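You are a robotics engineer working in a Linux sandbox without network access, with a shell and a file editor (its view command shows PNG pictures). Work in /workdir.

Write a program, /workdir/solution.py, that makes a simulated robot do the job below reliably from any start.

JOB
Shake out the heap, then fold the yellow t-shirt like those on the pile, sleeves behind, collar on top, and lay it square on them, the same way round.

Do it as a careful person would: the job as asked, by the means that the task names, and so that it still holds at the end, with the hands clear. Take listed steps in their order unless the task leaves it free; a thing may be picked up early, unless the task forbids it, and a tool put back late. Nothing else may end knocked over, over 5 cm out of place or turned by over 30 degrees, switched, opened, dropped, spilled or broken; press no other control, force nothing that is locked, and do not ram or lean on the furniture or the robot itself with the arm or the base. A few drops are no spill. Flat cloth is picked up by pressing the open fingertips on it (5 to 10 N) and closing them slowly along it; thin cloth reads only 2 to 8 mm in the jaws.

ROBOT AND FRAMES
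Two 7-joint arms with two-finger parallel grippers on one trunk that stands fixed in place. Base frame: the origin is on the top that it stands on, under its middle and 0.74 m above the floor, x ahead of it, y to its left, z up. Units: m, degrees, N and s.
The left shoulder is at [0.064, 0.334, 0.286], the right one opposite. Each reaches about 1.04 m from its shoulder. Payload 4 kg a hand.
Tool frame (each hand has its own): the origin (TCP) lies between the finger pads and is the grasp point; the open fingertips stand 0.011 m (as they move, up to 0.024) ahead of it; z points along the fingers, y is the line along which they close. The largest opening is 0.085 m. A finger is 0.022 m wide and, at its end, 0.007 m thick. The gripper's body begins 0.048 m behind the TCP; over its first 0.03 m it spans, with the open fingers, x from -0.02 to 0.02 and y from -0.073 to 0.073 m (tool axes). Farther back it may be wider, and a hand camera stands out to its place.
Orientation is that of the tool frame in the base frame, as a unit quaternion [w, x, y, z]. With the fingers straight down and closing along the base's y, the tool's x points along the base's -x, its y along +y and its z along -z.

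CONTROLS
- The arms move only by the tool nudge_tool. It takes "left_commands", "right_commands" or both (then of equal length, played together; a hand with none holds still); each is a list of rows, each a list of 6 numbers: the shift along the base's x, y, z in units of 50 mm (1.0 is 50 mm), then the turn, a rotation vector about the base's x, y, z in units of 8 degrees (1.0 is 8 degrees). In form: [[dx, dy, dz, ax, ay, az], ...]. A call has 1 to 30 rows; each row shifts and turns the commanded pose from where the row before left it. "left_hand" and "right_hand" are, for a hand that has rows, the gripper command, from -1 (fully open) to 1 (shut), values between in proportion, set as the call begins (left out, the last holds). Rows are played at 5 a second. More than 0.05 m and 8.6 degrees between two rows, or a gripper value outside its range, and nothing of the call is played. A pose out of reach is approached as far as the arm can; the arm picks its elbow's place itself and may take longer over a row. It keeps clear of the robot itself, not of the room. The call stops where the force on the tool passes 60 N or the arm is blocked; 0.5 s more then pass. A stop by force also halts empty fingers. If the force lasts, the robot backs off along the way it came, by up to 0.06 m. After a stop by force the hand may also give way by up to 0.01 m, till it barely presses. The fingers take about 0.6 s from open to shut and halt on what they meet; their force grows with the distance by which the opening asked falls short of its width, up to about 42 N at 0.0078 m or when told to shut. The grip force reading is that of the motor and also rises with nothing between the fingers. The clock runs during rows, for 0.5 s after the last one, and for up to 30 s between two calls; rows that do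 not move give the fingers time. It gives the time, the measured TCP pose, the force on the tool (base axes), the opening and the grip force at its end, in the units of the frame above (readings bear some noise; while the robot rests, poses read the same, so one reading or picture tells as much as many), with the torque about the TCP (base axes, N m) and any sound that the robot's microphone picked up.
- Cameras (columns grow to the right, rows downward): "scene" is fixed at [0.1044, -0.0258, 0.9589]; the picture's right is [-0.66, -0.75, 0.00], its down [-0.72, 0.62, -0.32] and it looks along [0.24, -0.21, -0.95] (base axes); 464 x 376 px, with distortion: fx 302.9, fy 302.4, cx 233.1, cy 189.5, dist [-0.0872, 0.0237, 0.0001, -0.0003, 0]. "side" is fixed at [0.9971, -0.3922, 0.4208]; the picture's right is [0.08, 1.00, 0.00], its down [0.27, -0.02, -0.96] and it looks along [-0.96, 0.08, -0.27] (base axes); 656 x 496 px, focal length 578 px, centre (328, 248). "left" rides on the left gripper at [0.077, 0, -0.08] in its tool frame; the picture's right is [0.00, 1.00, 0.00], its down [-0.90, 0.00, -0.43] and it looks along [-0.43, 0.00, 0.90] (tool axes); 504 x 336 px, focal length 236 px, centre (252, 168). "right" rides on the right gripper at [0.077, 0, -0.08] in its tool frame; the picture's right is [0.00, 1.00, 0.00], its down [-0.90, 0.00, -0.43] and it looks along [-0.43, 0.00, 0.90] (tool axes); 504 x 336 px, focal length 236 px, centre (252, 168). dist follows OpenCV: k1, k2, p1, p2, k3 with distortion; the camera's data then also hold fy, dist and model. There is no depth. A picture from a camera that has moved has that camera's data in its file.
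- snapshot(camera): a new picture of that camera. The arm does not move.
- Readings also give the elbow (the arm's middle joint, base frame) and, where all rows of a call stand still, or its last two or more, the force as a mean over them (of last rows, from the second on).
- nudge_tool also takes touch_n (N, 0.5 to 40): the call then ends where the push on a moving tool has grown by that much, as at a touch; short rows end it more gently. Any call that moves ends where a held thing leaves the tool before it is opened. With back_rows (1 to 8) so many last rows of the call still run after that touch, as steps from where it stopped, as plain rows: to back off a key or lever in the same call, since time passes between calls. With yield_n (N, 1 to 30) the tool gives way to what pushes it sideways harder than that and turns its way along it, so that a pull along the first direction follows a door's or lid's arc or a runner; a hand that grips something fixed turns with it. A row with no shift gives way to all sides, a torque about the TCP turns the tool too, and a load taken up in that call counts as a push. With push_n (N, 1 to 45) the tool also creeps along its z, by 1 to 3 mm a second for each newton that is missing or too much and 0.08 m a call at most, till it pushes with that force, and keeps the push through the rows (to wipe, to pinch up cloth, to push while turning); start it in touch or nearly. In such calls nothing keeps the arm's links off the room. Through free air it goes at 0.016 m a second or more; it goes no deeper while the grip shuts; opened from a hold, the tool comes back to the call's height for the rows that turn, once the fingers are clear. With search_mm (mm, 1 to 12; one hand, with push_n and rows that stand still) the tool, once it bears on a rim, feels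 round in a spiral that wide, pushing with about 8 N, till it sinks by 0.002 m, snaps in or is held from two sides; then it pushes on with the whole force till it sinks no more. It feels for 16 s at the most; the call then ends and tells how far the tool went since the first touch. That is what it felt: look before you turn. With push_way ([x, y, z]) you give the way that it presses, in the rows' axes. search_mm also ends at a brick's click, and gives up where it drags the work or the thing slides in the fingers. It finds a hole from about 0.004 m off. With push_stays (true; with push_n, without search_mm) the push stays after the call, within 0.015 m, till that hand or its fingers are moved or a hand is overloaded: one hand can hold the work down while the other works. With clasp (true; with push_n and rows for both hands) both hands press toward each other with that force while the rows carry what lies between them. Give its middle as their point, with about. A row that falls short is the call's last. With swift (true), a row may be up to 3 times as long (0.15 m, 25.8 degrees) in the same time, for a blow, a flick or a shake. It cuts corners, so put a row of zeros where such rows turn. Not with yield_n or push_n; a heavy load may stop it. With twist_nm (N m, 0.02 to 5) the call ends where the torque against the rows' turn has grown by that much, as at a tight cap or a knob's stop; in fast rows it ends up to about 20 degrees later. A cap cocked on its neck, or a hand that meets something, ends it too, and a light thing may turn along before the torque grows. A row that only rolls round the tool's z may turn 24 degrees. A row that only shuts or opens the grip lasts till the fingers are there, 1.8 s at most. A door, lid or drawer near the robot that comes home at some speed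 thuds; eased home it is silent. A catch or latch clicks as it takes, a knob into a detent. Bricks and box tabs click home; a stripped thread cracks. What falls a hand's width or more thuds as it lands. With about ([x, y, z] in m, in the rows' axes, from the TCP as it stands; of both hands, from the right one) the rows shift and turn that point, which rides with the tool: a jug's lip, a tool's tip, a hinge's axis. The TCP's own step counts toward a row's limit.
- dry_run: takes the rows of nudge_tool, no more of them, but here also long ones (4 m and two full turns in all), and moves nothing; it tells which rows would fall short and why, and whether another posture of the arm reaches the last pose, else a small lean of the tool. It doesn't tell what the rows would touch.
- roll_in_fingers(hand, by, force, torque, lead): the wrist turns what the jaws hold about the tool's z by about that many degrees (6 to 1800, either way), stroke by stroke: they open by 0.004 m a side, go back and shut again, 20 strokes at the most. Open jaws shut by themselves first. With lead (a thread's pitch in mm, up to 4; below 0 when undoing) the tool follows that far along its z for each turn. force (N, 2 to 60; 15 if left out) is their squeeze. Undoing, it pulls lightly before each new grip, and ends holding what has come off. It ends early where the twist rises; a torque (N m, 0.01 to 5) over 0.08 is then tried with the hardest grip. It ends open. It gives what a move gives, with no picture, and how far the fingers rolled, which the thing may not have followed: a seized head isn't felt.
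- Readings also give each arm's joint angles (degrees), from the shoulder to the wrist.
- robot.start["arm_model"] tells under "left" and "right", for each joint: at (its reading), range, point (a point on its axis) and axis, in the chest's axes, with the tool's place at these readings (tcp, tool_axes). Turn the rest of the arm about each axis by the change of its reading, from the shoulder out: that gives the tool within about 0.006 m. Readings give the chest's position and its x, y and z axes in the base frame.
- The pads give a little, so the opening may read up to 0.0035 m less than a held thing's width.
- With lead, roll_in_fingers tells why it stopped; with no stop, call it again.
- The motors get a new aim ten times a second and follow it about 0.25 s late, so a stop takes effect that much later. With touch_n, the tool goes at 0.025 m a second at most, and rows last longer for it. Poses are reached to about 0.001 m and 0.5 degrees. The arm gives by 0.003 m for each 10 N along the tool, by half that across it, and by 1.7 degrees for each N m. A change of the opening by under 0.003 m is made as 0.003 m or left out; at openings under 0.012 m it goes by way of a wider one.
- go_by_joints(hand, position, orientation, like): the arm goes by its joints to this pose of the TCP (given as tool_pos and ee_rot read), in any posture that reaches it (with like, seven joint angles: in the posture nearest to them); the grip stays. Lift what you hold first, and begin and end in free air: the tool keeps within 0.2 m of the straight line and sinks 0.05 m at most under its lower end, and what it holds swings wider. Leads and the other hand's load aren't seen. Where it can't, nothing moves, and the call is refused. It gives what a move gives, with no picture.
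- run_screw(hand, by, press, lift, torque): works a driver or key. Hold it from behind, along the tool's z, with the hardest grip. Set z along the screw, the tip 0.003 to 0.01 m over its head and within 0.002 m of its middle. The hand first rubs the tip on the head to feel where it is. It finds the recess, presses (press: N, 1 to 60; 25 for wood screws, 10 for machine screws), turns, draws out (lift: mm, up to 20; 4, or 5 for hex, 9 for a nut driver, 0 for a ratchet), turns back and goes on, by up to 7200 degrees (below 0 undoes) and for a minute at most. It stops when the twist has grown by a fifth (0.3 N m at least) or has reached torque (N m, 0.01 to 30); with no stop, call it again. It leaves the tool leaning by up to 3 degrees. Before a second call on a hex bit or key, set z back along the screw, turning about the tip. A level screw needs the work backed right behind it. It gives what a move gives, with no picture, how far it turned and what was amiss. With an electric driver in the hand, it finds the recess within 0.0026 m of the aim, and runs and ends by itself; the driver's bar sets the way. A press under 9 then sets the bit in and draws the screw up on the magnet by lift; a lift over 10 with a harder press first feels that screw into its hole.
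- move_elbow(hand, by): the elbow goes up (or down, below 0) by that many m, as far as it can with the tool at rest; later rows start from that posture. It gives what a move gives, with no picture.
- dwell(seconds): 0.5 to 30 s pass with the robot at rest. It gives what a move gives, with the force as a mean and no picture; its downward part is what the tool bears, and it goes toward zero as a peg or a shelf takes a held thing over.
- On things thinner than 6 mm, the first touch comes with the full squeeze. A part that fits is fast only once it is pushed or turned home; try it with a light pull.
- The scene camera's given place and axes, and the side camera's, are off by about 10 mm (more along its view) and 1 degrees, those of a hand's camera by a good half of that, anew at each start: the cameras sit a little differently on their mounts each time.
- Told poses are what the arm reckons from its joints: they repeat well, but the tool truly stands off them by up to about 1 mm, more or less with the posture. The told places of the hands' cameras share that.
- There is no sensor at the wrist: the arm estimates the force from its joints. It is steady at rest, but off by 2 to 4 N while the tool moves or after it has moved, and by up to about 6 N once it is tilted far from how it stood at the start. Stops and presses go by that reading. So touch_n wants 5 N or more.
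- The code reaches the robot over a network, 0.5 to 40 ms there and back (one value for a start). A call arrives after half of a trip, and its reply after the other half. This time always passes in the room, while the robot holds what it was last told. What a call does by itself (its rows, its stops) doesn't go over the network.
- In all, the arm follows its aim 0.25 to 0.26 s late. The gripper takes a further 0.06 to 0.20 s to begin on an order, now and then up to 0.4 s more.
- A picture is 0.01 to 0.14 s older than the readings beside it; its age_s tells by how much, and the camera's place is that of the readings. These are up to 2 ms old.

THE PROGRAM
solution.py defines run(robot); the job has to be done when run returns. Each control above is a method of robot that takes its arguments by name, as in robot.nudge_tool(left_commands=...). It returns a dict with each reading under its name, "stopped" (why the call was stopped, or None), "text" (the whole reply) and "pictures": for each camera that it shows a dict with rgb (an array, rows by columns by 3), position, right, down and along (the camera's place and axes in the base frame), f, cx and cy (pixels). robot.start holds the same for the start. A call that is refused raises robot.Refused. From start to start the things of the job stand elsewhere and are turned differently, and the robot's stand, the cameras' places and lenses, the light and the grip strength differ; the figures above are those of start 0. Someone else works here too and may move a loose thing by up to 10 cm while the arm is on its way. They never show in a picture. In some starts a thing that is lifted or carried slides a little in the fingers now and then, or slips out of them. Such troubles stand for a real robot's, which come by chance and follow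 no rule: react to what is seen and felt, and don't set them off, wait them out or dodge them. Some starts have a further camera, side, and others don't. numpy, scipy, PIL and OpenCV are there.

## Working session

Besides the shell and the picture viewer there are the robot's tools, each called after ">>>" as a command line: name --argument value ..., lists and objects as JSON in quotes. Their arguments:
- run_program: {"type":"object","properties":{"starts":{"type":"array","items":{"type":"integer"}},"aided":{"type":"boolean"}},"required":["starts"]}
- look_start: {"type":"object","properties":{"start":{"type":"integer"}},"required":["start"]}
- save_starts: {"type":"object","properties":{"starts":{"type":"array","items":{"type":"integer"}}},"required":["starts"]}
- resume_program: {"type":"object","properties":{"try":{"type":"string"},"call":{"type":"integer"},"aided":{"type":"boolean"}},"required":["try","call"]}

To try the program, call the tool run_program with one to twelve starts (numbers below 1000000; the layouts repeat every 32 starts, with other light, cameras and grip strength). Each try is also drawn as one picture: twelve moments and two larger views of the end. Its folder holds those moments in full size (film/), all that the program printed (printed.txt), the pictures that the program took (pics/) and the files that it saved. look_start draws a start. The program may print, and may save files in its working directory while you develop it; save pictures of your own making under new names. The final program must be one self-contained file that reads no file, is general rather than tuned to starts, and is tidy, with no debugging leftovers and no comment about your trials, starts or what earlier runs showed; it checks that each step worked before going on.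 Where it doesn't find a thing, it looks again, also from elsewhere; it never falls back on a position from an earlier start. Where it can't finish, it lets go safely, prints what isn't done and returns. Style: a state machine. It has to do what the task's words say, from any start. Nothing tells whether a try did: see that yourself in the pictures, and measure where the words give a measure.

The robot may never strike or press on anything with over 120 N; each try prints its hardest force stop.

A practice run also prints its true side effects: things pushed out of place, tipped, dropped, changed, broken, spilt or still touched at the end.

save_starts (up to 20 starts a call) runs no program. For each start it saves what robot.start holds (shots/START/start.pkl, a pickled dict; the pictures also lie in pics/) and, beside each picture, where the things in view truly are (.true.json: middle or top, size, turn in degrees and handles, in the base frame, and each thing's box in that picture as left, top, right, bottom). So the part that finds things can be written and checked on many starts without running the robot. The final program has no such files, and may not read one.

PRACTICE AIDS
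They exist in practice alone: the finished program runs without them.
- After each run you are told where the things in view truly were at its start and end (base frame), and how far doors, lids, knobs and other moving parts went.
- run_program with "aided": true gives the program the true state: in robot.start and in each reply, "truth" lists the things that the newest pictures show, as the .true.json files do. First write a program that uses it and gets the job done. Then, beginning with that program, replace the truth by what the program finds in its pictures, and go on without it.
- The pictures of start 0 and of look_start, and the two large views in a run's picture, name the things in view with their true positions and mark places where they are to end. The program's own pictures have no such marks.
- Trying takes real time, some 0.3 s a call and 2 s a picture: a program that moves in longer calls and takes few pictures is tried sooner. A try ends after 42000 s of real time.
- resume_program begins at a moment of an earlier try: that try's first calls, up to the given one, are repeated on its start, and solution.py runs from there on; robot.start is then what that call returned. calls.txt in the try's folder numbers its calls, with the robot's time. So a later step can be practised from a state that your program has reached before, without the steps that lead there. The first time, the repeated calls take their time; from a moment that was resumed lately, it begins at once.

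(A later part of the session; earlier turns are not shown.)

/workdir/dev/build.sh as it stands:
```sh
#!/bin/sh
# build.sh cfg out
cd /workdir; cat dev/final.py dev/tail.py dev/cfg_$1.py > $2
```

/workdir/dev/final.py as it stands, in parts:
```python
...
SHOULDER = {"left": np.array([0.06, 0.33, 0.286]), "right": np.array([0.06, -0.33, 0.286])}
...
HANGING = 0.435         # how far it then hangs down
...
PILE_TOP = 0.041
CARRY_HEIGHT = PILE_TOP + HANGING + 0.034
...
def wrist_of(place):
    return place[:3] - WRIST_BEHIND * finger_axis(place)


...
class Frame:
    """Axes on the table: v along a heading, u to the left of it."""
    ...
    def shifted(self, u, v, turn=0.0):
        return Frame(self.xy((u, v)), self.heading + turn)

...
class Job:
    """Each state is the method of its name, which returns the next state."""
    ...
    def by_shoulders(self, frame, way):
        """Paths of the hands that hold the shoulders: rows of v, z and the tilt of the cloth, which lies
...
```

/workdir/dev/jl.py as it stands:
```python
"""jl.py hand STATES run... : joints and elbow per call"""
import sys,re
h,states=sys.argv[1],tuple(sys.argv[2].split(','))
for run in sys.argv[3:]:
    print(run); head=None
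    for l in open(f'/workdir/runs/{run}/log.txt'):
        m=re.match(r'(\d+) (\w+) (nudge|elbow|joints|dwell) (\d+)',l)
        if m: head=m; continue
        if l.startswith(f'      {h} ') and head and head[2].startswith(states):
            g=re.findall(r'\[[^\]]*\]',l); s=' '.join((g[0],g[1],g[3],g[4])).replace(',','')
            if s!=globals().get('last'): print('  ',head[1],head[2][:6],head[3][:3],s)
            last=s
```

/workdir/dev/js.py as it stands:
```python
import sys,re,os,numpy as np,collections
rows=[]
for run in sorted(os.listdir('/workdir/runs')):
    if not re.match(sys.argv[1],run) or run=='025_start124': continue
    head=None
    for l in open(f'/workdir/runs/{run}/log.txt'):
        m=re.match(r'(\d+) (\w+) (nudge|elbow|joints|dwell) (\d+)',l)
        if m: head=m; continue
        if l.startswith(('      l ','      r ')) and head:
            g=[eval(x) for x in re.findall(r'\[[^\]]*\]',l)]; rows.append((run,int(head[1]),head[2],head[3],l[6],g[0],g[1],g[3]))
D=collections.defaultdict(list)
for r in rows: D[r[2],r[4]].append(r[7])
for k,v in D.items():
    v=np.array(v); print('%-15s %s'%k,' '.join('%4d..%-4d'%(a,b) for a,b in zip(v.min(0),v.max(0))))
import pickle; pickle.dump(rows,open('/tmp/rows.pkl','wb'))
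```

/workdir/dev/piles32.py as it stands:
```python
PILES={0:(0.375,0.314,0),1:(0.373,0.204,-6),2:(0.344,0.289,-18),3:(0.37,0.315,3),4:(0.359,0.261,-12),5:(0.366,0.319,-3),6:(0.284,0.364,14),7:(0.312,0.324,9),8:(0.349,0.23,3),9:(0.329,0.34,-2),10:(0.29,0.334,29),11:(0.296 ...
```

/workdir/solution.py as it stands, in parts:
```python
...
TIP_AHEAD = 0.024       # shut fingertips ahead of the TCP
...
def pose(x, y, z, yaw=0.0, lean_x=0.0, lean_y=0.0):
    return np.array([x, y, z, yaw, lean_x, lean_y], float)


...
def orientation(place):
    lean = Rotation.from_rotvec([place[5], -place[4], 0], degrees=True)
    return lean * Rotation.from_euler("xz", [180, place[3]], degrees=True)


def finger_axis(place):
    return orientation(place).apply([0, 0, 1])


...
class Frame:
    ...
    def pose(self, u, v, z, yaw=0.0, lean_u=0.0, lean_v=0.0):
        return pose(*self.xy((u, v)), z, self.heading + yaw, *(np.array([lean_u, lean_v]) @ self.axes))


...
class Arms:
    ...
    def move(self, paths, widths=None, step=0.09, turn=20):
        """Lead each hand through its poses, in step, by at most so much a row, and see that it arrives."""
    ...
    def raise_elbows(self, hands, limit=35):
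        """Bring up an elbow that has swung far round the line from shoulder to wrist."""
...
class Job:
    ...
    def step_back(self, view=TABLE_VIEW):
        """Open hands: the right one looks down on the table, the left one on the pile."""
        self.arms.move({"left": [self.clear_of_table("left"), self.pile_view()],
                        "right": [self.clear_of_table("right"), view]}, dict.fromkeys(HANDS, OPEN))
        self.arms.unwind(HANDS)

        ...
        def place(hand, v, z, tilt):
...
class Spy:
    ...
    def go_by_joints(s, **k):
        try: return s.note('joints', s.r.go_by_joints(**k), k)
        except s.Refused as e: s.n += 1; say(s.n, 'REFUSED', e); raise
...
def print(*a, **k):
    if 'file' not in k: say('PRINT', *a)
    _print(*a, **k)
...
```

```bash
cd /workdir; python3 dev/jl.py l SURVEY,PICK,REGR,LAY,TAKE_H,TAKE_T,TURN 025_start122 | head -150
```

```text
025_start122
   14 SURVEY nud [0.32 0.27 0.336] [0 11 0] [-21 -16 -26 109 -6 75 -3] [-0.06 0.29 0.69]
   15 SURVEY joi [0.32 0.27 0.336] [0 11 0] [-21 -16 -26 109 -6 75 -4] [-0.06 0.29 0.69]
   18 PICK_U nud [0.32 0.27 0.337] [0 11 0] [-21 -16 -26 109 -6 75 -3] [-0.06 0.29 0.69]
   19 PICK_U nud [0.314 -0.162 0.259] [-90 0 0] [39 46 -57 60 36 91 5] [0.3 0.15 0.58]
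   21 PICK_U nud [0.315 -0.17 0.051] [-90 0 0] [39 58 -50 78 46 65 -4] [0.34 0.12 0.51]
   22 PICK_U nud [0.315 -0.17 0.051] [-90 0 0] [39 58 -50 79 46 64 -5] [0.34 0.12 0.51]
   23 PICK_U nud [0.439 -0.001 0.58] [-90 0 -88] [-44 63 -116 97 5 32 49] [0.31 0.6 0.48]
   24 PICK_U nud [0.44 0.0 0.579] [-90 0 -88] [-44 63 -116 97 5 33 49] [0.32 0.6 0.48]
   25 REGRAS nud [0.44 -0.001 0.591] [-90 0 -88] [-44 62 -116 96 5 34 48] [0.31 0.6 0.49]
   29 REGRAS nud [0.44 -0.0 0.591] [-90 0 -88] [-44 62 -116 96 5 34 48] [0.31 0.6 0.49]
   31 REGRAS nud [0.44 -0.001 0.591] [-90 0 -88] [-44 62 -116 95 4 34 48] [0.31 0.6 0.49]
   35 REGRAS nud [0.44 0.075 0.601] [-90 0 -88] [-52 65 -120 93 4 44 49] [0.28 0.64 0.47]
   36 REGRAS nud [0.44 0.145 0.571] [-90 0 -88] [-59 71 -122 94 4 52 52] [0.25 0.68 0.43]
   37 REGRAS nud [0.44 0.171 0.28] [-90 -1 -98] [-65 111 -100 110 21 50 75] [0.21 0.69 0.14]
   43 REGRAS nud [0.509 0.17 0.294] [-90 0 -98] [-58 108 -104 98 19 53 77] [0.26 0.68 0.16]
   45 REGRAS nud [0.372 0.169 0.265] [-90 0 -98] [-74 113 -95 122 22 45 76] [0.16 0.71 0.13]
   47 REGRAS nud [0.45 0.046 0.341] [-90 0 -100] [-49 104 -102 116 20 25 73] [0.32 0.65 0.19]
   48 REGRAS nud [0.45 0.047 0.341] [-90 0 -100] [-49 104 -102 116 20 25 73] [0.32 0.65 0.19]
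   49 REGRAS nud [0.439 0.143 0.6] [-90 0 -88] [-58 68 -122 90 3 54 50] [0.25 0.67 0.45]
   50 REGRAS nud [0.441 0.144 0.68] [-90 0 -88] [-56 60 -124 77 0 61 46] [0.25 0.64 0.5]
   51 REGRAS nud [0.44 -0.0 0.79] [-90 0 -88] [-36 43 -116 58 -1 57 39] [0.28 0.51 0.6]
   53 REGRAS dwe [0.439 -0.0 0.79] [-90 0 -88] [-36 43 -116 58 -1 57 39] [0.28 0.51 0.6]
   59 REGRAS nud [0.439 -0.001 0.79] [-90 0 -88] [-36 43 -116 58 -1 57 39] [0.28 0.51 0.6]
   61 REGRAS nud [0.439 -0.0 0.79] [-90 0 -88] [-36 43 -116 58 -1 57 39] [0.28 0.51 0.6]
   63 REGRAS nud [0.439 -0.001 0.79] [-90 0 -88] [-36 43 -116 58 -1 57 39] [0.28 0.51 0.6]
   65 REGRAS nud [0.54 0.073 0.471] [-90 20 -20] [-22 30 -84 64 34 82 40] [0.24 0.41 0.66]
   66 LAY_OU nud [0.54 0.073 0.471] [-90 20 -20] [-22 29 -84 64 34 81 40] [0.24 0.42 0.66]
   67 LAY_OU nud [0.215 0.074 0.059] [-90 -22 -20] [-17 55 -68 130 38 33 15] [0.38 0.44 0.53]
   76 TAKE_T nud [0.538 0.048 0.469] [-90 19 -20] [-16 33 -87 62 40 84 36] [0.27 0.4 0.64]
   77 LAY_OU nud [0.539 0.049 0.471] [-90 20 -20] [-16 32 -86 62 39 84 36] [0.26 0.4 0.65]
   78 LAY_OU nud [0.161 0.05 0.059] [-90 -30 -20] [-12 63 -71 130 41 35 6] [0.42 0.41 0.49]
   79 LAY_OU nud [0.161 0.05 0.059] [-90 -30 -20] [-12 63 -71 130 41 35 6] [0.42 0.41 0.48]
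   82 LAY_OU nud [0.16 0.051 0.059] [-90 -30 -20] [-12 62 -71 130 41 34 6] [0.42 0.41 0.48]
   87 SURVEY nud [0.305 0.311 0.336] [0 11 0] [3 -18 -1 112 0 75 -4] [-0.07 0.34 0.69]
   90 PICK_U nud [0.234 -0.171 0.261] [-90 0 0] [50 37 -42 67 24 84 2] [0.23 0.14 0.62]
   92 PICK_U nud [0.216 -0.009 0.099] [15 0 0] [88 26 31 117 -19 43 -61] [0.07 0.15 0.66]
   93 PICK_U nud [0.218 -0.008 -0.001] [15 0 0] [79 38 20 121 -30 26 -51] [0.12 0.08 0.62]
   94 PICK_U nud [0.217 -0.008 0.002] [15 0 0] [79 37 20 121 -30 26 -51] [0.11 0.08 0.62]
   99 SURVEY nud [0.305 0.311 0.336] [0 11 0] [80 -31 37 113 26 85 -46] [0.03 0.54 0.65]
   100 SURVEY elb [0.305 0.311 0.336] [0 11 0] [32 -20 16 113 9 76 -18] [-0.06 0.41 0.68]
   103 PICK_U nud [0.233 -0.172 0.26] [-90 0 0] [60 33 -19 67 10 82 11] [0.18 0.13 0.64]
   105 PICK_U nud [0.232 -0.051 0.101] [14 0 0] [94 32 41 108 -27 50 -54] [0.05 0.1 0.64]
   106 PICK_U nud [0.232 -0.053 0.0] [14 0 0] [87 42 31 113 -38 35 -44] [0.08 0.04 0.59]
   107 PICK_U nud [0.232 -0.054 0.003] [14 0 0] [87 42 32 112 -38 36 -45] [0.08 0.04 0.59]
   111 SURVEY nud [0.305 0.312 0.337] [0 11 0] [93 -37 39 113 31 91 -57] [0.08 0.58 0.62]
   112 SURVEY elb [0.305 0.311 0.336] [0 11 0] [38 -21 20 113 11 76 -21] [-0.05 0.42 0.68]
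   115 PICK_U nud [0.232 -0.156 0.26] [-90 0 0] [64 30 -11 71 6 79 15] [0.16 0.14 0.65]
   117 PICK_U nud [0.24 -0.076 0.1] [15 0 0] [94 35 43 104 -30 53 -53] [0.05 0.08 0.63]
   118 PICK_U nud [0.24 -0.076 0.001] [16 0 0] [89 45 35 108 -40 40 -46] [0.07 0.03 0.58]
   119 PICK_U nud [0.241 -0.077 0.004] [16 0 -1] [89 45 35 108 -40 39 -46] [0.07 0.03 0.58]
   120 PICK_U nud [0.44 0.001 0.576] [-89 1 -88] [128 -57 69 101 -16 33 66] [0.28 0.6 0.52]
   121 PICK_U nud [0.44 0.001 0.575] [-90 1 -88] [128 -57 69 101 -16 33 66] [0.28 0.6 0.52]
   122 REGRAS nud [0.439 0.0 0.591] [-90 0 -88] [128 -55 68 98 -16 35 64] [0.28 0.59 0.53]
   126 REGRAS nud [0.439 -0.0 0.591] [-90 0 -88] [128 -55 68 98 -16 35 64] [0.28 0.59 0.53]
   128 REGRAS nud [0.439 0.0 0.591] [-90 0 -88] [128 -55 68 98 -16 35 64] [0.28 0.59 0.53]
   132 REGRAS nud [0.44 0.09 0.601] [-90 0 -88] [118 -58 66 95 -16 48 64] [0.23 0.64 0.51]
   133 REGRAS nud [0.44 0.16 0.57] [-90 0 -89] [112 -64 66 96 -14 55 66] [0.21 0.68 0.47]
   134 REGRAS nud [0.44 0.17 0.28] [-91 -1 -98] [110 -102 90 114 5 47 91] [0.21 0.71 0.2]
   136 REGRAS dwe [0.44 0.17 0.28] [-90 -1 -98] [110 -102 90 113 5 47 91] [0.21 0.71 0.21]
   140 REGRAS nud [0.51 0.17 0.295] [-90 0 -98] [118 -100 87 101 3 52 90] [0.26 0.69 0.22]
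   142 REGRAS nud [0.369 0.17 0.266] [-90 1 -98] [102 -104 95 126 7 42 93] [0.15 0.73 0.19]
   144 REGRAS nud [0.469 -0.001 0.371] [-90 0 -100] [135 -95 82 116 0 20 88] [0.36 0.62 0.25]
   145 REGRAS nud [0.469 0.0 0.37] [-90 0 -100] [135 -95 82 116 0 20 88] [0.36 0.62 0.25]
   146 REGRAS nud [0.439 0.135 0.599] [-90 0 -88] [114 -61 65 93 -15 54 63] [0.22 0.66 0.5]
   147 REGRAS nud [0.439 0.135 0.68] [-90 0 -88] [116 -54 62 80 -16 61 56] [0.22 0.63 0.54]
   148 REGRAS nud [0.44 0.0 0.79] [-90 0 -88] [135 -38 70 61 -17 59 47] [0.25 0.5 0.62]
   156 REGRAS nud [0.439 0.0 0.79] [-90 0 -88] [135 -38 70 61 -17 59 47] [0.25 0.5 0.62]
   158 REGRAS nud [0.44 0.0 0.79] [-90 0 -88] [135 -38 70 61 -17 59 47] [0.25 0.5 0.62]
   160 REGRAS nud [0.44 0.001 0.79] [-90 0 -88] [135 -38 70 61 -17 59 47] [0.25 0.5 0.62]
   161 REGRAS nud [0.44 0.0 0.79] [-90 0 -88] [135 -38 70 61 -17 59 47] [0.25 0.5 0.62]
   162 REGRAS nud [0.54 0.125 0.471] [-90 20 -20] [140 -24 95 70 21 78 53] [0.19 0.42 0.67]
   163 LAY_OU nud [0.54 0.126 0.472] [-90 20 -20] [140 -25 92 70 24 79 50] [0.2 0.43 0.67]
   164 LAY_OU nud [0.216 0.125 0.058] [-90 -22 -20] [152 -50 115 136 31 32 32] [0.35 0.47 0.56]
   173 TAKE_T nud [0.54 0.075 0.47] [-91 20 -20] [151 -28 93 67 30 80 43] [0.23 0.41 0.66]
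   174 LAY_OU nud [0.539 0.075 0.47] [-90 20 -20] [151 -28 93 67 30 80 43] [0.23 0.41 0.66]
   175 LAY_OU nud [0.16 0.075 0.06] [-90 -30 -20] [162 -57 113 136 33 31 20] [0.4 0.42 0.52]
   179 TAKE_H nud [0.161 0.075 0.06] [-90 -30 -20] [162 -57 113 136 33 31 20] [0.4 0.42 0.52]
   180 TAKE_H nud [0.431 0.064 0.081] [-34 0 0] [175 -51 115 103 52 63 -46] [0.38 0.34 0.55]
   181 TAKE_H elb [0.431 0.064 0.081] [-34 0 0] [175 -51 115 102 52 63 -46] [0.38 0.34 0.55]
   184 TAKE_H nud [0.433 0.064 0.003] [-34 0 0] [175 -64 113 105 68 63 -56] [0.44 0.35 0.47]
   185 TAKE_H nud [0.436 0.053 0.001] [-34 0 0] [176 -66 112 104 69 64 -56] [0.44 0.34 0.46]
   186 TAKE_H nud [0.436 0.052 0.002] [-34 0 0] [176 -66 111 104 70 66 -57] [0.44 0.34 0.46]
   187 TAKE_H nud [0.495 0.059 0.497] [-89 35 0] [174 -33 76 71 71 106 18] [0.28 0.34 0.64]
   188 TAKE_H nud [0.496 0.059 0.496] [-89 35 0] [172 -30 81 71 67 102 19] [0.26 0.35 0.65]
   189 TURN_O nud [0.44 0.073 0.491] [-77 31 6] [175 -20 93 71 54 103 9] [0.2 0.33 0.68]
   190 TURN_O nud [0.437 0.074 0.491] [-76 31 7] [176 -19 96 71 52 102 10] [0.19 0.33 0.69]
   191 TURN_O nud [0.396 -0.095 0.321] [-86 23 -31] [164 -29 87 108 58 45 -14] [0.25 0.38 0.66]
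   199 REGRAS nud [0.441 0.17 0.28] [-90 0 -98] [125 -63 139 114 -52 74 151] [0.29 0.63 0.48]
   201 REGRAS dwe [0.441 0.17 0.28] [-90 0 -98] [125 -63 139 114 -52 74 151] [0.29 0.62 0.48]
   205 REGRAS nud [0.509 0.17 0.295] [-90 -1 -98] [131 -64 138 100 -53 78 141] [0.32 0.6 0.47]
   207 REGRAS nud [0.37 0.17 0.266] [-90 1 -99] [120 -64 141 125 -48 70 161] [0.26 0.65 0.47]
   209 REGRAS nud [0.389 -0.045 0.258] [-91 -1 -99] [138 -102 101 128 -57 11 163] [0.37 0.6 0.2]
   210 REGRAS nud [0.39 -0.045 0.258] [-90 0 -99] [138 -102 101 128 -57 11 164] [0.37 0.6 0.2]
   211 REGRAS nud [0.439 0.15 0.6] [-90 0 -88] [105 -38 92 92 -51 75 92] [0.14 0.57 0.62]
   212 REGRAS nud [0.44 0.151 0.681] [-90 0 -88] [107 -34 90 79 -52 80 80] [0.14 0.55 0.64]
   213 REGRAS nud [0.439 -0.001 0.79] [-90 0 -88] [130 -24 96 61 -52 70 64] [0.18 0.45 0.67]
   223 REGRAS nud [0.439 -0.001 0.789] [-90 0 -88] [130 -24 96 61 -52 70 64] [0.18 0.45 0.67]
   229 REGRAS nud [0.44 0.145 0.6] [-90 0 -88] [106 -38 92 92 -51 74 92] [0.14 0.57 0.62]
   230 REGRAS nud [0.441 0.215 0.57] [-90 0 -88] [102 -43 95 91 -46 81 93] [0.13 0.6 0.6]
   231 REGRAS nud [0.439 0.17 0.281] [-90 0 -98] [114 -78 116 114 -34 57 132] [0.24 0.7 0.38]
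   239 REGRAS nud [0.51 0.17 0.295] [-91 -1 -98] [121 -77 115 101 -35 62 126] [0.29 0.67 0.38]
   241 REGRAS nud [0.37 0.169 0.264] [-90 1 -98] [108 -80 119 125 -32 52 138] [0.2 0.72 0.36]
   243 REGRAS nud [0.441 -0.092 0.328] [-90 0 -100] [147 -96 90 119 -52 7 146] [0.42 0.55 0.25]
   244 REGRAS nud [0.441 -0.092 0.328] [-90 0 -100] [147 -97 89 119 -51 7 146] [0.42 0.55 0.24]
   245 REGRAS nud [0.539 0.138 0.471] [-90 20 -20] [143 -15 116 70 3 76 66] [0.15 0.38 0.69]
   246 LAY_OU nud [0.54 0.138 0.471] [-90 20 -20] [143 -15 116 70 3 76 66] [0.15 0.38 0.69]
   247 LAY_OU nud [0.216 0.136 0.06] [-90 -22 -20] [156 -42 127 136 10 29 56] [0.32 0.43 0.6]
   248 LAY_OU nud [0.216 0.136 0.06] [-90 -22 -20] [156 -41 127 137 10 29 56] [0.32 0.43 0.6]
   251 LAY_OU nud [0.215 0.137 0.06] [-90 -22 -20] [155 -41 127 137 11 29 56] [0.32 0.43 0.6]
   255 SURVEY nud [0.306 0.311 0.337] [0 11 0] [102 36 147 113 -27 90 48] [0.03 0.08 0.63]
   256 SURVEY elb [0.306 0.312 0.336] [0 11 0] [162 20 170 113 -5 76 9] [-0.07 0.27 0.68]
   257 SURVEY joi [0.306 0.312 0.336] [0 11 0] [5 -18 0 112 1 75 -5] [-0.07 0.35 0.68]
   260 PICK_U nud [0.253 -0.075 0.26] [-90 0 0] [40 24 -37 85 15 75 12] [0.2 0.23 0.67]
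   262 PICK_U nud [0.253 -0.044 0.261] [-90 0 0] [36 21 -38 90 13 74 14] [0.18 0.25 0.68]
   264 PICK_U nud [0.304 0.08 0.1] [-24 0 0] [32 22 -18 120 10 40 -32] [0.2 0.25 0.67]
   265 PICK_U nud [0.302 0.08 0.001] [-25 0 0] [38 36 -10 125 17 21 -37] [0.26 0.18 0.63]
   266 PICK_U nud [0.303 0.078 0.005] [-25 0 0] [38 35 -10 125 16 21 -37] [0.25 0.19 0.63]
   267 PICK_U nud [0.44 0.003 0.578] [-89 1 -88] [1 11 3 99 -88 90 110] [0.14 0.33 0.7]
   268 PICK_U nud [0.439 0.0 0.577] [-90 0 -88] [-1 11 0 99 -88 90 110] [0.14 0.34 0.7]
   269 REGRAS nud [0.44 -0.0 0.59] [-90 1 -88] [-1 11 0 97 -88 90 108] [0.14 0.34 0.7]
   271 REGRAS nud [0.44 0.0 0.63] [-91 -1 -88] [-1 10 0 91 -88 91 101] [0.13 0.34 0.7]
   273 REGRAS nud [0.44 0.0 0.67] [-90 1 -88] [-1 9 0 85 -88 90 94] [0.12 0.34 0.7]
   277 REGRAS nud [0.439 -0.0 0.67] [-90 0 -88] [-1 9 0 85 -88 90 94] [0.12 0.34 0.7]
   279 REGRAS nud [0.44 -0.0 0.67] [-90 0 -88] [-1 9 0 85 -88 90 94] [0.12 0.34 0.7]
   283 REGRAS nud [0.44 0.133 0.6] [-90 0 -88] [-15 14 7 91 -84 110 107] [0.16 0.36 0.69]
   284 REGRAS nud [0.44 0.203 0.57] [-90 0 -88] [-26 19 4 90 -79 117 112] [0.18 0.39 0.68]
   285 REGRAS nud [0.439 0.169 0.28] [-90 0 -98] [-40 57 -24 112 -62 87 159] [0.32 0.56 0.52]
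   287 REGRAS dwe [0.44 0.17 0.28] [-90 0 -98] [-40 57 -24 112 -62 87 159] [0.32 0.56 0.52]
   297 REGRAS nud [0.509 0.17 0.295] [-90 0 -98] [-37 58 -25 99 -64 89 148] [0.34 0.55 0.51]
   299 REGRAS nud [0.37 0.17 0.266] [-89 1 -98] [-45 57 -21 124 -58 84 170] [0.31 0.58 0.52]
   301 REGRAS nud [0.418 0.041 0.315] [-91 -1 -100] [-30 54 -33 122 -78 76 167] [0.35 0.5 0.53]
   303 REGRAS nud [0.539 0.145 0.47] [-90 20 -20] [20 9 12 70 -19 78 81] [0.13 0.31 0.7]
   304 LAY_OU nud [0.54 0.145 0.471] [-90 20 -20] [21 9 12 70 -18 78 81] [0.12 0.31 0.7]
   305 LAY_OU nud [0.215 0.145 0.06] [-90 -22 -20] [14 29 -1 136 -40 39 112] [0.26 0.29 0.65]
   309 TAKE_T nud [0.215 0.145 0.06] [-90 -22 -20] [14 30 -1 135 -40 40 111] [0.26 0.29 0.65]
   311 TAKE_T nud [0.215 0.145 0.06] [-90 -22 -20] [14 30 -1 135 -40 40 112] [0.26 0.29 0.65]
   314 TAKE_T nud [0.54 0.077 0.47] [-90 20 -20] [19 12 -3 66 -10 76 69] [0.14 0.31 0.7]
   315 LAY_OU nud [0.54 0.076 0.469] [-90 20 -20] [17 12 -6 66 -10 76 68] [0.15 0.31 0.7]
   316 LAY_OU nud [0.16 0.077 0.06] [-90 -30 -20] [12 36 -22 133 -36 34 92] [0.3 0.29 0.63]
   320 TAKE_H nud [0.16 0.076 0.06] [-90 -30 -20] [12 36 -22 133 -37 34 92] [0.3 0.29 0.63]
   321 TAKE_H nud [0.441 0.071 0.081] [-37 0 0] [50 35 23 101 -18 48 19] [0.22 0.15 0.63]
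   324 TAKE_H nud [0.439 0.071 0.002] [-37 0 0] [47 43 20 104 -23 37 23] [0.26 0.12 0.59]
   325 TAKE_H nud [0.442 0.059 0.001] [-37 0 0] [48 44 20 102 -23 37 22] [0.26 0.11 0.59]
   326 TAKE_H nud [0.441 0.056 0.002] [-37 0 0] [48 44 20 102 -23 37 22] [0.26 0.12 0.59]
   327 TAKE_H nud [0.494 0.059 0.497] [-90 35 0] [67 8 24 70 21 77 45] [0.09 0.28 0.7]
   328 TAKE_H nud [0.495 0.059 0.498] [-90 35 0] [69 8 26 71 21 77 45] [0.09 0.28 0.7]
   336 TAKE_T nud [0.497 0.12 0.081] [-15 0 0] [22 37 -6 95 5 48 -16] [0.3 0.24 0.62]
   339 TAKE_T nud [0.5 0.12 0.003] [-15 0 0] [22 45 -6 97 6 38 -15] [0.34 0.23 0.58]
   340 TAKE_T nud [0.5 0.119 0.002] [-15 0 0] [22 45 -6 97 6 38 -15] [0.34 0.23 0.58]
```

```bash
cd /workdir; cat > dev/cfg_exp.py <<'EOF'
def WATCH(state, k): return False
def HALT(job): return True
def J(a, h): return [round(v) for v in a.readings[h + '_joint angles']]
def gbj(a, h, like, place=None):
    t = a.time
    if place is None: pos, rot = a.readings[h + '_tool_pos'], a.readings[h + '_ee_rot']
    else:
        pos = (place[:3] - TIP_AHEAD * finger_axis(place)).tolist(); x, y, z, w = orientation(place).as_quat(); rot = [w, x, y, z]
    b = J(a, h)
    try:
        a.readings = a.robot.go_by_joints(hand=h, position=pos, orientation=rot, like=[float(v) for v in like])
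        print('  gbj', h, b, '->', J(a, h), 'like', like, 'dt %.1f' % (a.time - t), a.readings['stopped'], np.round(a.pose(h), 2).tolist())
    except a.robot.Refused as e: print('  REFUSED', h, b, like, str(e)[:300])
def SETUP(job):
    a = job.arms
    job.step_back()
    print('view', J(a, 'left'), J(a, 'right'))
    std = [0, 0, 0, 100, 0, 80, 0]
    gbj(a, 'left', std); gbj(a, 'right', [-30, 0, 0, 100, 0, 80, 30]); gbj(a, 'right', [30, 0, 0, 100, 0, 80, -30])
    print('flip'); gbj(a, 'left', [0, -15, 0, 110, -170, -76, 170])
    print('unflip'); gbj(a, 'left', std)
    print('mirror'); gbj(a, 'left', [165, 18, 170, 110, 0, 76, 0])
    print('unmirror'); gbj(a, 'left', std)
    # the end of the right fold, as the left hand leaves it
    for like in ([16, 41, -64, 132, -75, -12, 14], [21, 34, -53, 133, -23, -2, -41], [102, 31, 56, 135, -95, 53, 25]):
        a.move({'right': [pose(0.45, -0.35, 0.4)]})
        a.move({'left': [pose(0.2, 0.0, 0.3), pose(0.139, -0.114, 0.2, 1, -12, -35)]})
        print('fold end', J(a, 'left')); gbj(a, 'left', like)
        gbj(a, 'left', std, job.PILE_VIEW)
    a.move({'left': [pose(0.2, 0.0, 0.3), pose(0.139, -0.114, 0.2, 1, -12, -35)]})
    gbj(a, 'left', [16, 41, -64, 132, -100, -20, 39])
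    a.move({'left': [pose(0.3, 0.249, 0.336, 0, 11)]}); print('rows', J(a, 'left'))
    a.raise_elbows(['left']); print('elbow', J(a, 'left'))
    gbj(a, 'left', std)
EOF
sh dev/build.sh exp solution.py; cat dev/cfg_real.py
```

```text
def WATCH(state, k): return False
def HALT(job): return _time.time() - job.arms.robot.t0 > 21000 and job.state.value < State.FOLD_LEFT.value
def SETUP(job): pass
```

>>> run_program --starts '[0]' --aided true

```text
start 0: the program ran to its end; ended at 37 s after 12 calls; force stops 0; side effects: none; picture: runs/026_start0/film.png
truly, at the start (base frame, m): yellow t-shirt middle [0.324, -0.142, 0.035], its own corners (two of the hem, then the upper outer ends) [[0.243, -0.138, 0.002], [0.319, -0.119, 0.001], [0.341, -0.24, 0.001], [0.263, -0.069, 0.003]], the middle of its top edge [0.415, -0.195, 0.002], 17% lying open; blue plug middle [0.345, -0.614, 0.006], turned 90.0 degrees; red plug middle [0.307, -0.626, 0.006], turned 90.0 degrees; yellow plug middle [0.269, -0.614, 0.006], turned 90.0 degrees; brown plug middle [0.231, -0.626, 0.006], turned 90.0 degrees; green plug middle [0.193, -0.602, 0.006], turned 90.0 degrees
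truly, at the end (base frame, m): yellow t-shirt middle [0.324, -0.142, 0.035], its own corners (two of the hem, then the upper outer ends) [[0.243, -0.138, 0.002], [0.319, -0.119, 0.001], [0.341, -0.24, 0.001], [0.263, -0.069, 0.003]], the middle of its top edge [0.415, -0.195, 0.002], 17% lying open; folded blue t-shirt middle [0.375, 0.314, 0.031], turned 90.0 degrees
view [21, -15, 3, 110, 4, 74, -19] [16, 8, -23, 69, 6, 100, -37]
  gbj left [21, -15, 3, 110, 4, 74, -19] -> [6, -15, -8, 110, 1, 74, -14] like [0, 0, 0, 100, 0, 80, 0] dt 2.1 None [0.32, 0.27, 0.34, 0.23, 11.02, 0.02]
  gbj right [16, 8, -23, 69, 6, 100, -37] -> [33, 7, -2, 70, 3, 99, -34] like [-30, 0, 0, 100, 0, 80, 30] dt 1.7 None [0.38, -0.13, 0.45, -0.11, 5.04, -0.01]
  gbj right [33, 7, -2, 70, 3, 99, -34] -> [48, 6, 17, 70, 1, 99, -32] like [30, 0, 0, 100, 0, 80, -30] dt 2.4 None [0.38, -0.13, 0.44, -0.11, 5.04, -0.12]
flip
  gbj left [6, -15, -8, 110, 1, 74, -14] -> [0, -36, -15, 141, -113, 6, 67] like [0, -15, 0, 110, -170, -76, 170] dt 6.5 stopped (left hand): the arm was blocked (forearm on something outside); the commanded pose is now the measured one [0.42, 0.19, 0.46, 23.33, 73.65, -20.11]
unflip
  gbj left [0, -36, -15, 141, -113, 6, 67] -> [7, -36, -13, 141, -9, -2, -37] like [0, 0, 0, 100, 0, 80, 0] dt 6.2 None [0.42, 0.19, 0.46, 23.36, 73.89, -19.92]
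mirror
  gbj left [7, -36, -13, 141, -9, -2, -37] -> [173, 38, 171, 142, -95, 16, 54] like [165, 18, 170, 110, 0, 76, 0] dt 10.9 None [0.42, 0.2, 0.46, 24.05, 73.58, -19.43]
unmirror
  REFUSED left [173, 38, 171, 142, -95, 16, 54] [0, 0, 0, 100, 0, 80, 0] it found no way there; nothing moved
Traceback (most recent call last):
  File "solution.py", line 1413, in run
    SETUP(job)
    ~~~~~^^^^^
  File "solution.py", line 1445, in SETUP
    a.move({'left': [pose(0.2, 0.0, 0.3), pose(0.139, -0.114, 0.2, 1, -12, -35)]})
    ~~~~~~^^^^^^^^^^^^^^^^^^^^^^^^^^^^^^^^^^^^^^^^^^^^^^^^^^^^^^^^^^^^^^^^^^^^^^^^
  File "solution.py", line 575, in move
    tracks = self._follow({**{hand: [self.pose(hand)] for hand in widths}, **paths}, widths, step, turn)
  File "solution.py", line 599, in _follow
    self._play({hand: list(map(self._row, track, track[1:])) for hand, track in tracks.items()}, widths, **options)
    ~~~~~~~~~~^^^^^^^^^^^^^^^^^^^^^^^^^^^^^^^^^^^^^^^^^^^^^^^^^^^^^^^^^^^^^^^^^^^^^^^^^^^^^^^^^^^^^^^^^^^^^^^^^^^^^
  File "solution.py", line 570, in _play
    self._call(self.robot.nudge_tool, **commands, **options)
    ~~~~~~~~~~^^^^^^^^^^^^^^^^^^^^^^^^^^^^^^^^^^^^^^^^^^^^^^
  File "solution.py", line 562, in _call
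    raise Setback(f"a move was stopped ({self.readings['stopped']})")
<run_path>.Setback: a move was stopped (stopped in row 1 (left hand): the arm was blocked (upper arm on something outside); the commanded pose is now the measured one)
```

```bash
cd /workdir; python3 dev/jl.py l TAKE_SH,RECOV,REGR 025_start124 | head -40; python3 dev/js.py '025_.*' 2>&1 | head -60
```

```text
025_start124
   24 REGRAS nud [0.439 0.0 0.591] [-90 0 -88] [-46 59 -114 95 -2 34 54] [0.3 0.6 0.5]
   26 REGRAS nud [0.44 -0.0 0.63] [-90 0 -88] [-45 56 -115 90 -3 38 52] [0.29 0.59 0.52]
   32 REGRAS nud [0.44 -0.0 0.63] [-90 0 -88] [-45 56 -115 90 -3 38 52] [0.29 0.59 0.53]
   34 REGRAS nud [0.44 -0.0 0.63] [-90 0 -88] [-45 56 -115 90 -3 38 52] [0.29 0.59 0.52]
   35 REGRAS nud [0.44 -0.0 0.63] [-90 0 -88] [-45 56 -115 90 -3 38 52] [0.29 0.59 0.53]
   36 REGRAS nud [0.44 0.108 0.601] [-90 0 -88] [-57 64 -118 91 -3 49 54] [0.25 0.65 0.48]
   37 REGRAS nud [0.44 0.178 0.57] [-90 0 -88] [-63 70 -119 91 -2 57 56] [0.22 0.69 0.44]
   38 REGRAS nud [0.44 0.169 0.28] [-90 0 -98] [-66 108 -96 111 15 48 81] [0.21 0.7 0.16]
   40 REGRAS dwe [0.44 0.17 0.281] [-90 0 -98] [-66 108 -96 111 15 47 81] [0.21 0.7 0.16]
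   48 REGRAS nud [0.51 0.17 0.294] [-90 0 -98] [-58 106 -100 97 14 53 81] [0.27 0.68 0.18]
   50 REGRAS nud [0.37 0.17 0.265] [-89 1 -98] [-75 110 -92 123 18 44 81] [0.15 0.72 0.14]
   52 REGRAS nud [0.391 -0.026 0.33] [-91 -1 -100] [-41 102 -95 127 19 6 76] [0.36 0.61 0.2]
   53 REGRAS nud [0.391 -0.026 0.33] [-91 -1 -100] [-41 102 -95 127 20 6 76] [0.37 0.61 0.21]
   54 REGRAS nud [0.541 0.136 0.47] [-90 20 -20] [-35 28 -88 67 28 80 48] [0.21 0.45 0.66]
   114 TAKE_S nud [0.3 0.249 0.336] [0 11 0] [47 -18 15 112 -169 -76 145] [-0.02 0.42 0.69]
   115 TAKE_S elb [0.3 0.249 0.336] [0 11 0] [47 -17 15 112 -169 -76 145] [-0.02 0.42 0.69]
   116 TAKE_S joi [0.3 0.249 0.336] [0 11 0] [47 -18 15 112 -169 -76 145] [-0.02 0.42 0.69]
   119 TAKE_S nud [0.484 0.007 0.146] [111 -6 -6] [175 -64 95 81 -123 -85 -5] [0.44 0.35 0.47]
   120 TAKE_S nud [0.485 0.007 0.141] [111 -6 -6] [175 -65 96 81 -123 -84 -5] [0.44 0.35 0.47]
   121 RECOVE dwe [0.485 0.007 0.14] [111 -6 -6] [175 -65 96 81 -123 -84 -5] [0.44 0.35 0.47]
   123 RECOVE nud [0.485 0.037 0.18] [111 -5 -7] [171 -62 92 81 -126 -88 -3] [0.42 0.38 0.49]
   124 RECOVE nud [0.484 0.037 0.18] [111 -6 -7] [171 -62 92 81 -126 -88 -3] [0.42 0.38 0.49]
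   137 REGRAS nud [0.44 0.001 0.591] [-90 0 -88] [-3 89 -172 97 -92 -84 173] [0.48 0.37 0.29]
   139 REGRAS nud [0.44 -0.0 0.629] [-90 0 -88] [-8 83 -167 91 -98 -78 174] [0.47 0.4 0.34]
   141 REGRAS nud [0.439 0.0 0.671] [-90 0 -88] [-8 78 -167 84 -99 -78 176] [0.46 0.4 0.38]
   143 REGRAS dwe [0.439 0.0 0.67] [-90 0 -88] [-8 78 -167 84 -99 -78 176] [0.46 0.4 0.38]
   145 REGRAS nud [0.439 -0.0 0.67] [-90 0 -88] [-8 78 -167 84 -99 -78 176] [0.46 0.4 0.38]
   147 REGRAS nud [0.439 0.0 0.67] [-90 0 -88] [-8 78 -167 84 -99 -78 176] [0.46 0.4 0.38]
   149 REGRAS nud [0.44 0.0 0.67] [-90 0 -88] [-8 78 -167 84 -99 -78 176] [0.46 0.4 0.38]
   150 REGRAS nud [0.44 0.0 0.67] [-90 0 -88] [-8 78 -167 84 -99 -78 176] [0.46 0.4 0.37]
   151 REGRAS nud [0.439 0.098 0.572] [-89 0 -88] [-15 92 -175 98 -104 -86 175] [0.46 0.46 0.27]
   152 REGRAS nud [0.438 0.107 0.568] [-89 1 -88] [-16 93 -176 98 -105 -87 176] [0.46 0.46 0.27]
   153 RECOVE dwe [0.437 0.107 0.569] [-89 1 -88] [-16 93 -176 98 -105 -86 176] [0.46 0.46 0.27]
   156 RECOVE nud [0.437 0.107 0.569] [-89 0 -88] [-16 93 -176 98 -105 -86 175] [0.46 0.46 0.27]
   157 RECOVE nud [0.437 0.107 0.569] [-89 1 -88] [-16 93 -176 98 -105 -86 175] [0.46 0.46 0.27]
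   158 RECOVE nud [0.439 0.114 0.56] [-88 1 -87] [-17 93 -176 98 -106 -88 175] [0.46 0.47 0.27]
   159 RECOVE nud [0.44 0.121 0.552] [-88 2 -86] [-18 93 -176 98 -107 -89 175] [0.45 0.48 0.26]
   163 RECOVE nud [0.441 0.127 0.544] [-87 2 -85] [-19 93 -176 98 -107 -90 176] [0.45 0.48 0.26]
   164 RECOVE nud [0.442 0.133 0.537] [-87 2 -84] [-20 94 -175 98 -108 -90 175] [0.45 0.49 0.26]
CALIBRATE       l  -85..50    -30..44    -81..26     41..120   -19..8      60..102   -93..144 
CALIBRATE       r  -30..137   -35..26    -17..106    85..115   -16..34     59..89   -156..72  
SURVEY          l  -51..168   -37..36    -28..170   109..114   -27..31     74..91    -57..48  
SURVEY          r   25..96      6..16    -11..87     70..72    -15..4      99..101   -35..-14 
PICK_UP         l  -53..156   -57..65   -119..142    60..138   -88..49     21..92    -72..110 
PICK_UP         r  -62..-49    58..68    -55..-26    78..79    -50..-31    87..101   116..132 
REGRASP         l  -75..159  -104..116  -126..141    58..136   -95..40     -3..118    36..171 
REGRASP         r  -73..-13    12..100   -91..-5     58..129   -89..0       6..108    63..172 
LAY_OUT         l  -36..166   -59..63    -92..127    62..137   -40..47     27..84     -9..112 
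LAY_OUT         r  -62..46      6..45    -65..33     63..135   -34..23     39..100   -37..130 
RECOVER         l  -93..175   -63..62   -109..163    78..144   -89..58     26..98   -130..123 
RECOVER         r  -65..77      4..71    -73..21      1..101   -76..16     32..110   -37..139 
TAKE_TIPS       l  -30..160   -52..60    -89..115    62..136   -40..41     27..84    -16..112 
TAKE_TIPS       r  -58..43      6..49    -59..31     64..143   -34..38     21..100   -36..81  
TAKE_HEM        l  -16..176   -66..67    -72..115    48..136   -37..71     27..106   -57..103 
TAKE_HEM        r  -27..83    -15..43    -36..46     69..132    -7..31     15..100  -124..80  
DRAPE           l -156..43    -23..70   -157..15    104..120   -29..44     40..84    -48..113 
DRAPE           r  -33..73      6..50    -62..47     70..140   -34..29     33..100   -34..156 
FOLD_LEFT       l -132..75    -67..63   -156..34     64..135   -57..32     19..107   -89..6   
FOLD_LEFT       r  -29..58      6..61    -47..24     56..114   -51..11     18..101   -50..41  
FOLD_RIGHT      l -150..102   -37..65   -154..58     58..135  -116..61    -34..94   -126..39  
FOLD_RIGHT      r    1..56      6..69     -4..24     40..117   -12..8      25..112   -40..12  
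DRAW_IN         l  -38..22    -22..-8    -30..17    104..113   -11..7      72..77    -13..21  
DRAW_IN         r   65..105    14..34     18..49    131..142   -46..-18    14..36   -136..-95 
TAKE_SHOULDERS  l -141..83    -68..56   -165..41     70..113   -67..23     46..93   -166..21  
TAKE_SHOULDERS  r  -62..162   -28..54    -89..125    60..106   -21..34     40..113   -68..80  
LAND            l -127..128   -60..51   -159..112    74..103    -3..46     76..114  -140..-76 
LAND            r   22..65     21..74    -65..-3      1..80    -46..28     53..96    -15..70  
FOLD_HALF       l  -43..151   -46..22    -31..164    73..144   -14..46     26..81   -103..-49 
FOLD_HALF       r   24..78     26..71    -35..0       2..101   -40..21     28..95      6..93  
INSPECT         l  -37..161   -44..27    -24..162   104..114   -19..35     72..96    -58..42  
INSPECT         r   26..75      6..8     -11..49     70..71     -4..4      99..100   -35..-27 
TURN_OVER       l  -24..176   -29..41    -42..96     71..132   -30..58     -2..103   -20..12  
TURN_OVER       r  -18..77      3..60    -31..51     67..101    -4..35     63..99    -34..141 Traceback (most recent call last):
  File "/workdir/dev/jl.py", line 11, in <module>
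    if s!=globals().get('last'): print('  ',head[1],head[2][:6],head[3][:3],s)
                                 ~~~~~^^^^^^^^^^^^^^^^^^^^^^^^^^^^^^^^^^^^^^^^
BrokenPipeError: [Errno 32] Broken pipe
```

```bash
cd /workdir; cat dev/kt3.py | head -70; cat > /tmp/r.py <<'EOF'
import sys; sys.path.insert(0,'/workdir/dev')
from final import *
from piles32 import PILES
job=Job.__new__(Job); job.slant=-0.002
for i,p in (PILES.items() if isinstance(PILES,dict) else enumerate(PILES)):
    x,y,a=p[:3]
    out=[]
    for landing in (-0.045,-0.02):
        fr=Frame((x,y),a).shifted(0,landing)
        way=[(0,CARRY_HEIGHT,90)]+[(v,PILE_TOP+HANGING-v,90) for v in (0.05,0.14,0.17,0.2)]
        P=job.by_shoulders(fr,way)['right']
        start,end=landing+0.2,0.047-0.122
        P+=job.by_shoulders(Frame((x,y),a),[(start + part * (end - start), PILE_TOP + 0.025 + 0.2 * (1 - part) ** 0.85,90 + 80 * part) for part in (0.25, 0.5, 0.75, 1)])['right']
        out.append([int(1000*np.linalg.norm(wrist_of(q)-SHOULDER['right'])) for q in P])
    if max(out[1])>702: print(i,x,y,a,out[0],out[1][4], np.round(P[4][3:]))
EOF
python3 /tmp/r.py
```

```text
"""kinematic test of lift + land + fold_half over piles: elbow x, j6, clearance"""
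import sys; sys.path.insert(0,'/workdir/dev')
from mock import *
import mock as MK, final as F, pickle
P=pickle.load(open('/workdir/dev/piles_all.pkl','rb'))
m=Mock(0); m.c.tick=lambda:0; m.frame=lambda:0; m.capture=lambda h:None; m.sm={}
F.Arms.holds=lambda s,h:True
F.Pile.moved=lambda *a:None; F.Arms.look=lambda *a:None
def segdist(a,b,S):
    t=np.clip((S-a)@(b-a)/((b-a)@(b-a)),0,1); return np.linalg.norm(S-a-t[:,None]*(b-a),axis=1).min()
def trial(x,y,a,q0=[44,53,21,82,-28,56,-123],v=False,landing=-0.045):
    m.q={'left':np.radians(q0),'right':np.radians([-14,53,-39,96,27,48,53])}; m.warn=[]; m.t=0; m.c.pile=(x,y,a)
    m.start=m.read(); j=F.Job(m); j.pile=F.Pile(F.Frame((x,y),a),np.array([0.213,0.236])); grip=F.Frame((0.49,-0.08),-4)
    j.hem_on_pile=lambda:(0,0,0.213); j.landing=landing
    R=dict(ex=9,j6=0,j6r=0,up=9,arms=9)
    def run(g,T,speed=0.14):
        for h,(p,Q) in g.items(): m.q[h]=ARMS[h].step(m.q[h],p,Q,iters=6)
        m.t+=T
        pts,p,Q=chain('left',m.q['left']); e=ARMS['left'].fk(m.q['left'])[2][3]
        R['ex']=min(R['ex'],e[0]); R['j6']=max(R['j6'],abs(np.degrees(m.q['left'][5]))); R['j6r']=max(R['j6r'],abs(np.degrees(m.q['right'][5])))
        R['up']=min(R['up'],segdist(np.array([0.06,0.33,0.286]),e,np.array([p-k*Q[:,2] for k in (0.03,0.08,0.13,0.18)])))
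        R['arms']=min(R['arms'],clearance(m.q['left'],m.q['right'])[0])
        if v and T in(0.5,1.0): print('  ',np.round(F.Arms(type('R',(),{'start':m.read()})).pose('left')*[100,100,100,1,1,1]).astype(int),np.round(e,2),np.round(np.degrees(m.q['left'])).astype(int))
    m.run=run
    try:
        j.arms.move(j.by_shoulders(grip,[(0,0.004,0)]),step=0.03,turn=6); j.carry(grip,[(-0.01,0.06,35),(-0.05, 0.15, 60), (-0.11, 0.3, 80), (-0.14, 0.42, 90), (-0.14, F.CARRY_HEIGHT, 90)]); j.land(); j.fold_half(); j.step_back(); res='ok'
    except F.Setback as e: res=str(e)
    return res,{k:round(float(w),3 if w<5 else 0) for k,w in R.items()},[w for w in m.warn if 'SHORT' in w[1]][:3]
if __name__=='__main__':
    ks=[int(k) for k in sys.argv[1].split(',')] if len(sys.argv)>1 else sorted(P)
    for k in ks: print(k,tuple(map(float,P[k])),*trial(*P[k],v=len(sys.argv)>2))
10 0.29 0.334 29 [696, 693, 701, 718, 738, 697, 681, 632, 564] 761 [119. -28.  43.]
28 0.302 0.247 29 [690, 696, 696, 697, 698, 682, 624, 568, 497] 721 [119. -28.  43.]
30 0.353 0.326 13 [694, 696, 691, 692, 698, 694, 661, 622, 560] 703 [103. -15.  49.]
```

```bash
cd /workdir; python3 dev/jl.py r LAND,FOLD_H 025_start106 | head -40; grep -n "hem_on_pile\|SHORT\|PRINT" runs/025_start106/log.txt | head -30
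```

```text
025_start106
   128 LAND nud [0.29 0.24 0.514] [119 -25 38] [28 41 -64 37 4 89 46] [0.3 -0.21 0.61]
   129 LAND elb [0.29 0.24 0.514] [119 -25 38] [45 32 -3 38 -42 95 62] [0.22 -0.18 0.64]
   132 LAND nud [0.464 0.338 0.279] [119 -28 43] [39 73 -6 2 -44 94 70] [0.38 -0.08 0.41]
   134 LAND nud [0.289 0.241 0.514] [119 -25 37] [45 32 -4 37 -41 95 61] [0.22 -0.18 0.64]
   135 LAND nud [0.305 0.251 0.521] [119 -28 43] [40 33 -6 40 -46 92 65] [0.24 -0.18 0.64]
   136 LAND dwe [0.306 0.25 0.52] [118 -28 43] [40 33 -6 40 -46 92 65] [0.24 -0.18 0.64]
   138 LAND nud [0.455 0.331 0.316] [118 -27 43] [40 70 -4 1 -46 96 67] [0.37 -0.08 0.43]
   139 LAND nud [0.46 0.334 0.308] [118 -27 43] [40 71 -4 1 -46 95 68] [0.37 -0.08 0.42]
   385 LAND nud [0.29 0.24 0.513] [119 -25 37] [28 41 -65 36 4 90 45] [0.3 -0.21 0.61]
   386 LAND elb [0.289 0.24 0.514] [119 -25 38] [43 33 -8 38 -39 94 61] [0.23 -0.18 0.64]
   387 LAND dwe [0.29 0.24 0.514] [119 -25 37] [43 33 -8 38 -39 94 61] [0.23 -0.18 0.64]
   389 LAND nud [0.465 0.337 0.278] [119 -28 43] [39 74 -10 1 -41 94 70] [0.38 -0.08 0.4]
   391 LAND nud [0.29 0.243 0.512] [119 -25 37] [42 33 -11 36 -36 94 60] [0.23 -0.18 0.64]
   392 LAND nud [0.291 0.243 0.52] [119 -27 40] [40 32 -13 40 -39 92 62] [0.23 -0.19 0.64]
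   393 LAND dwe [0.291 0.243 0.52] [119 -27 40] [40 32 -13 40 -39 92 62] [0.24 -0.19 0.64]
   395 LAND nud [0.46 0.335 0.29] [119 -28 43] [39 72 -13 3 -38 94 70] [0.37 -0.08 0.42]
   397 LAND nud [0.292 0.242 0.52] [119 -27 40] [40 32 -13 39 -39 92 62] [0.24 -0.19 0.64]
   398 LAND nud [0.3 0.247 0.521] [119 -27 40] [40 34 -12 36 -39 94 61] [0.24 -0.18 0.63]
   401 LAND nud [0.457 0.334 0.306] [118 -27 43] [40 71 -10 1 -40 96 68] [0.37 -0.08 0.42]
   402 LAND nud [0.461 0.335 0.301] [118 -27 43] [39 72 -10 2 -40 95 68] [0.37 -0.08 0.42]
   404 FOLD_H elb [0.46 0.335 0.302] [118 -27 43] [39 71 -10 2 -40 95 69] [0.37 -0.08 0.42]
   405 FOLD_H elb [0.46 0.335 0.301] [118 -27 43] [39 71 -10 2 -40 95 69] [0.37 -0.08 0.42]
   406 FOLD_H nud [0.255 0.223 0.067] [143 -11 12] [61 46 -2 82 -19 48 93] [0.21 -0.07 0.58]
   408 FOLD_H nud [0.336 0.267 0.242] [143 -11 11] [57 49 0 41 -16 87 86] [0.24 -0.07 0.56]
236:   > _misses SHORT 0.007 at 8 of 8
400:   > hem_on_pile (array([ 0.04 , -0.019,  0.192]), 'slant', np.float64(-0.0035))
416:   > _misses SHORT 0.042 at 11 of 12
420:   > _misses SHORT 0.033 at 11 of 12
421:PRINT LAND: a hand did not get where it was sent.
628:PRINT LAY_OUT: the laid shirt shows no known outline.
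985:   > _misses SHORT 0.006 at 8 of 8
1106:   > _misses SHORT 0.006 at 7 of 7
1173:   > _misses SHORT 0.007 at 2 of 2
1193:   > hem_on_pile (array([ 0.032, -0.003,  0.185]), 'slant', np.float64(-0.003))
1209:   > _misses SHORT 0.009 at 12 of 12
1211:   > hem_on_pile (array([ 0.014, -0.009,  0.194]), 'slant', np.float64(-0.009))
1227:   > _misses SHORT 0.028 at 11 of 12
1231:   > _misses SHORT 0.022 at 12 of 12
1233:   > hem_on_pile (array([ 0.011, -0.005,  0.199]), 'slant', np.float64(-0.0117))
1261:PRINT The shirt lies folded on the pile.
```

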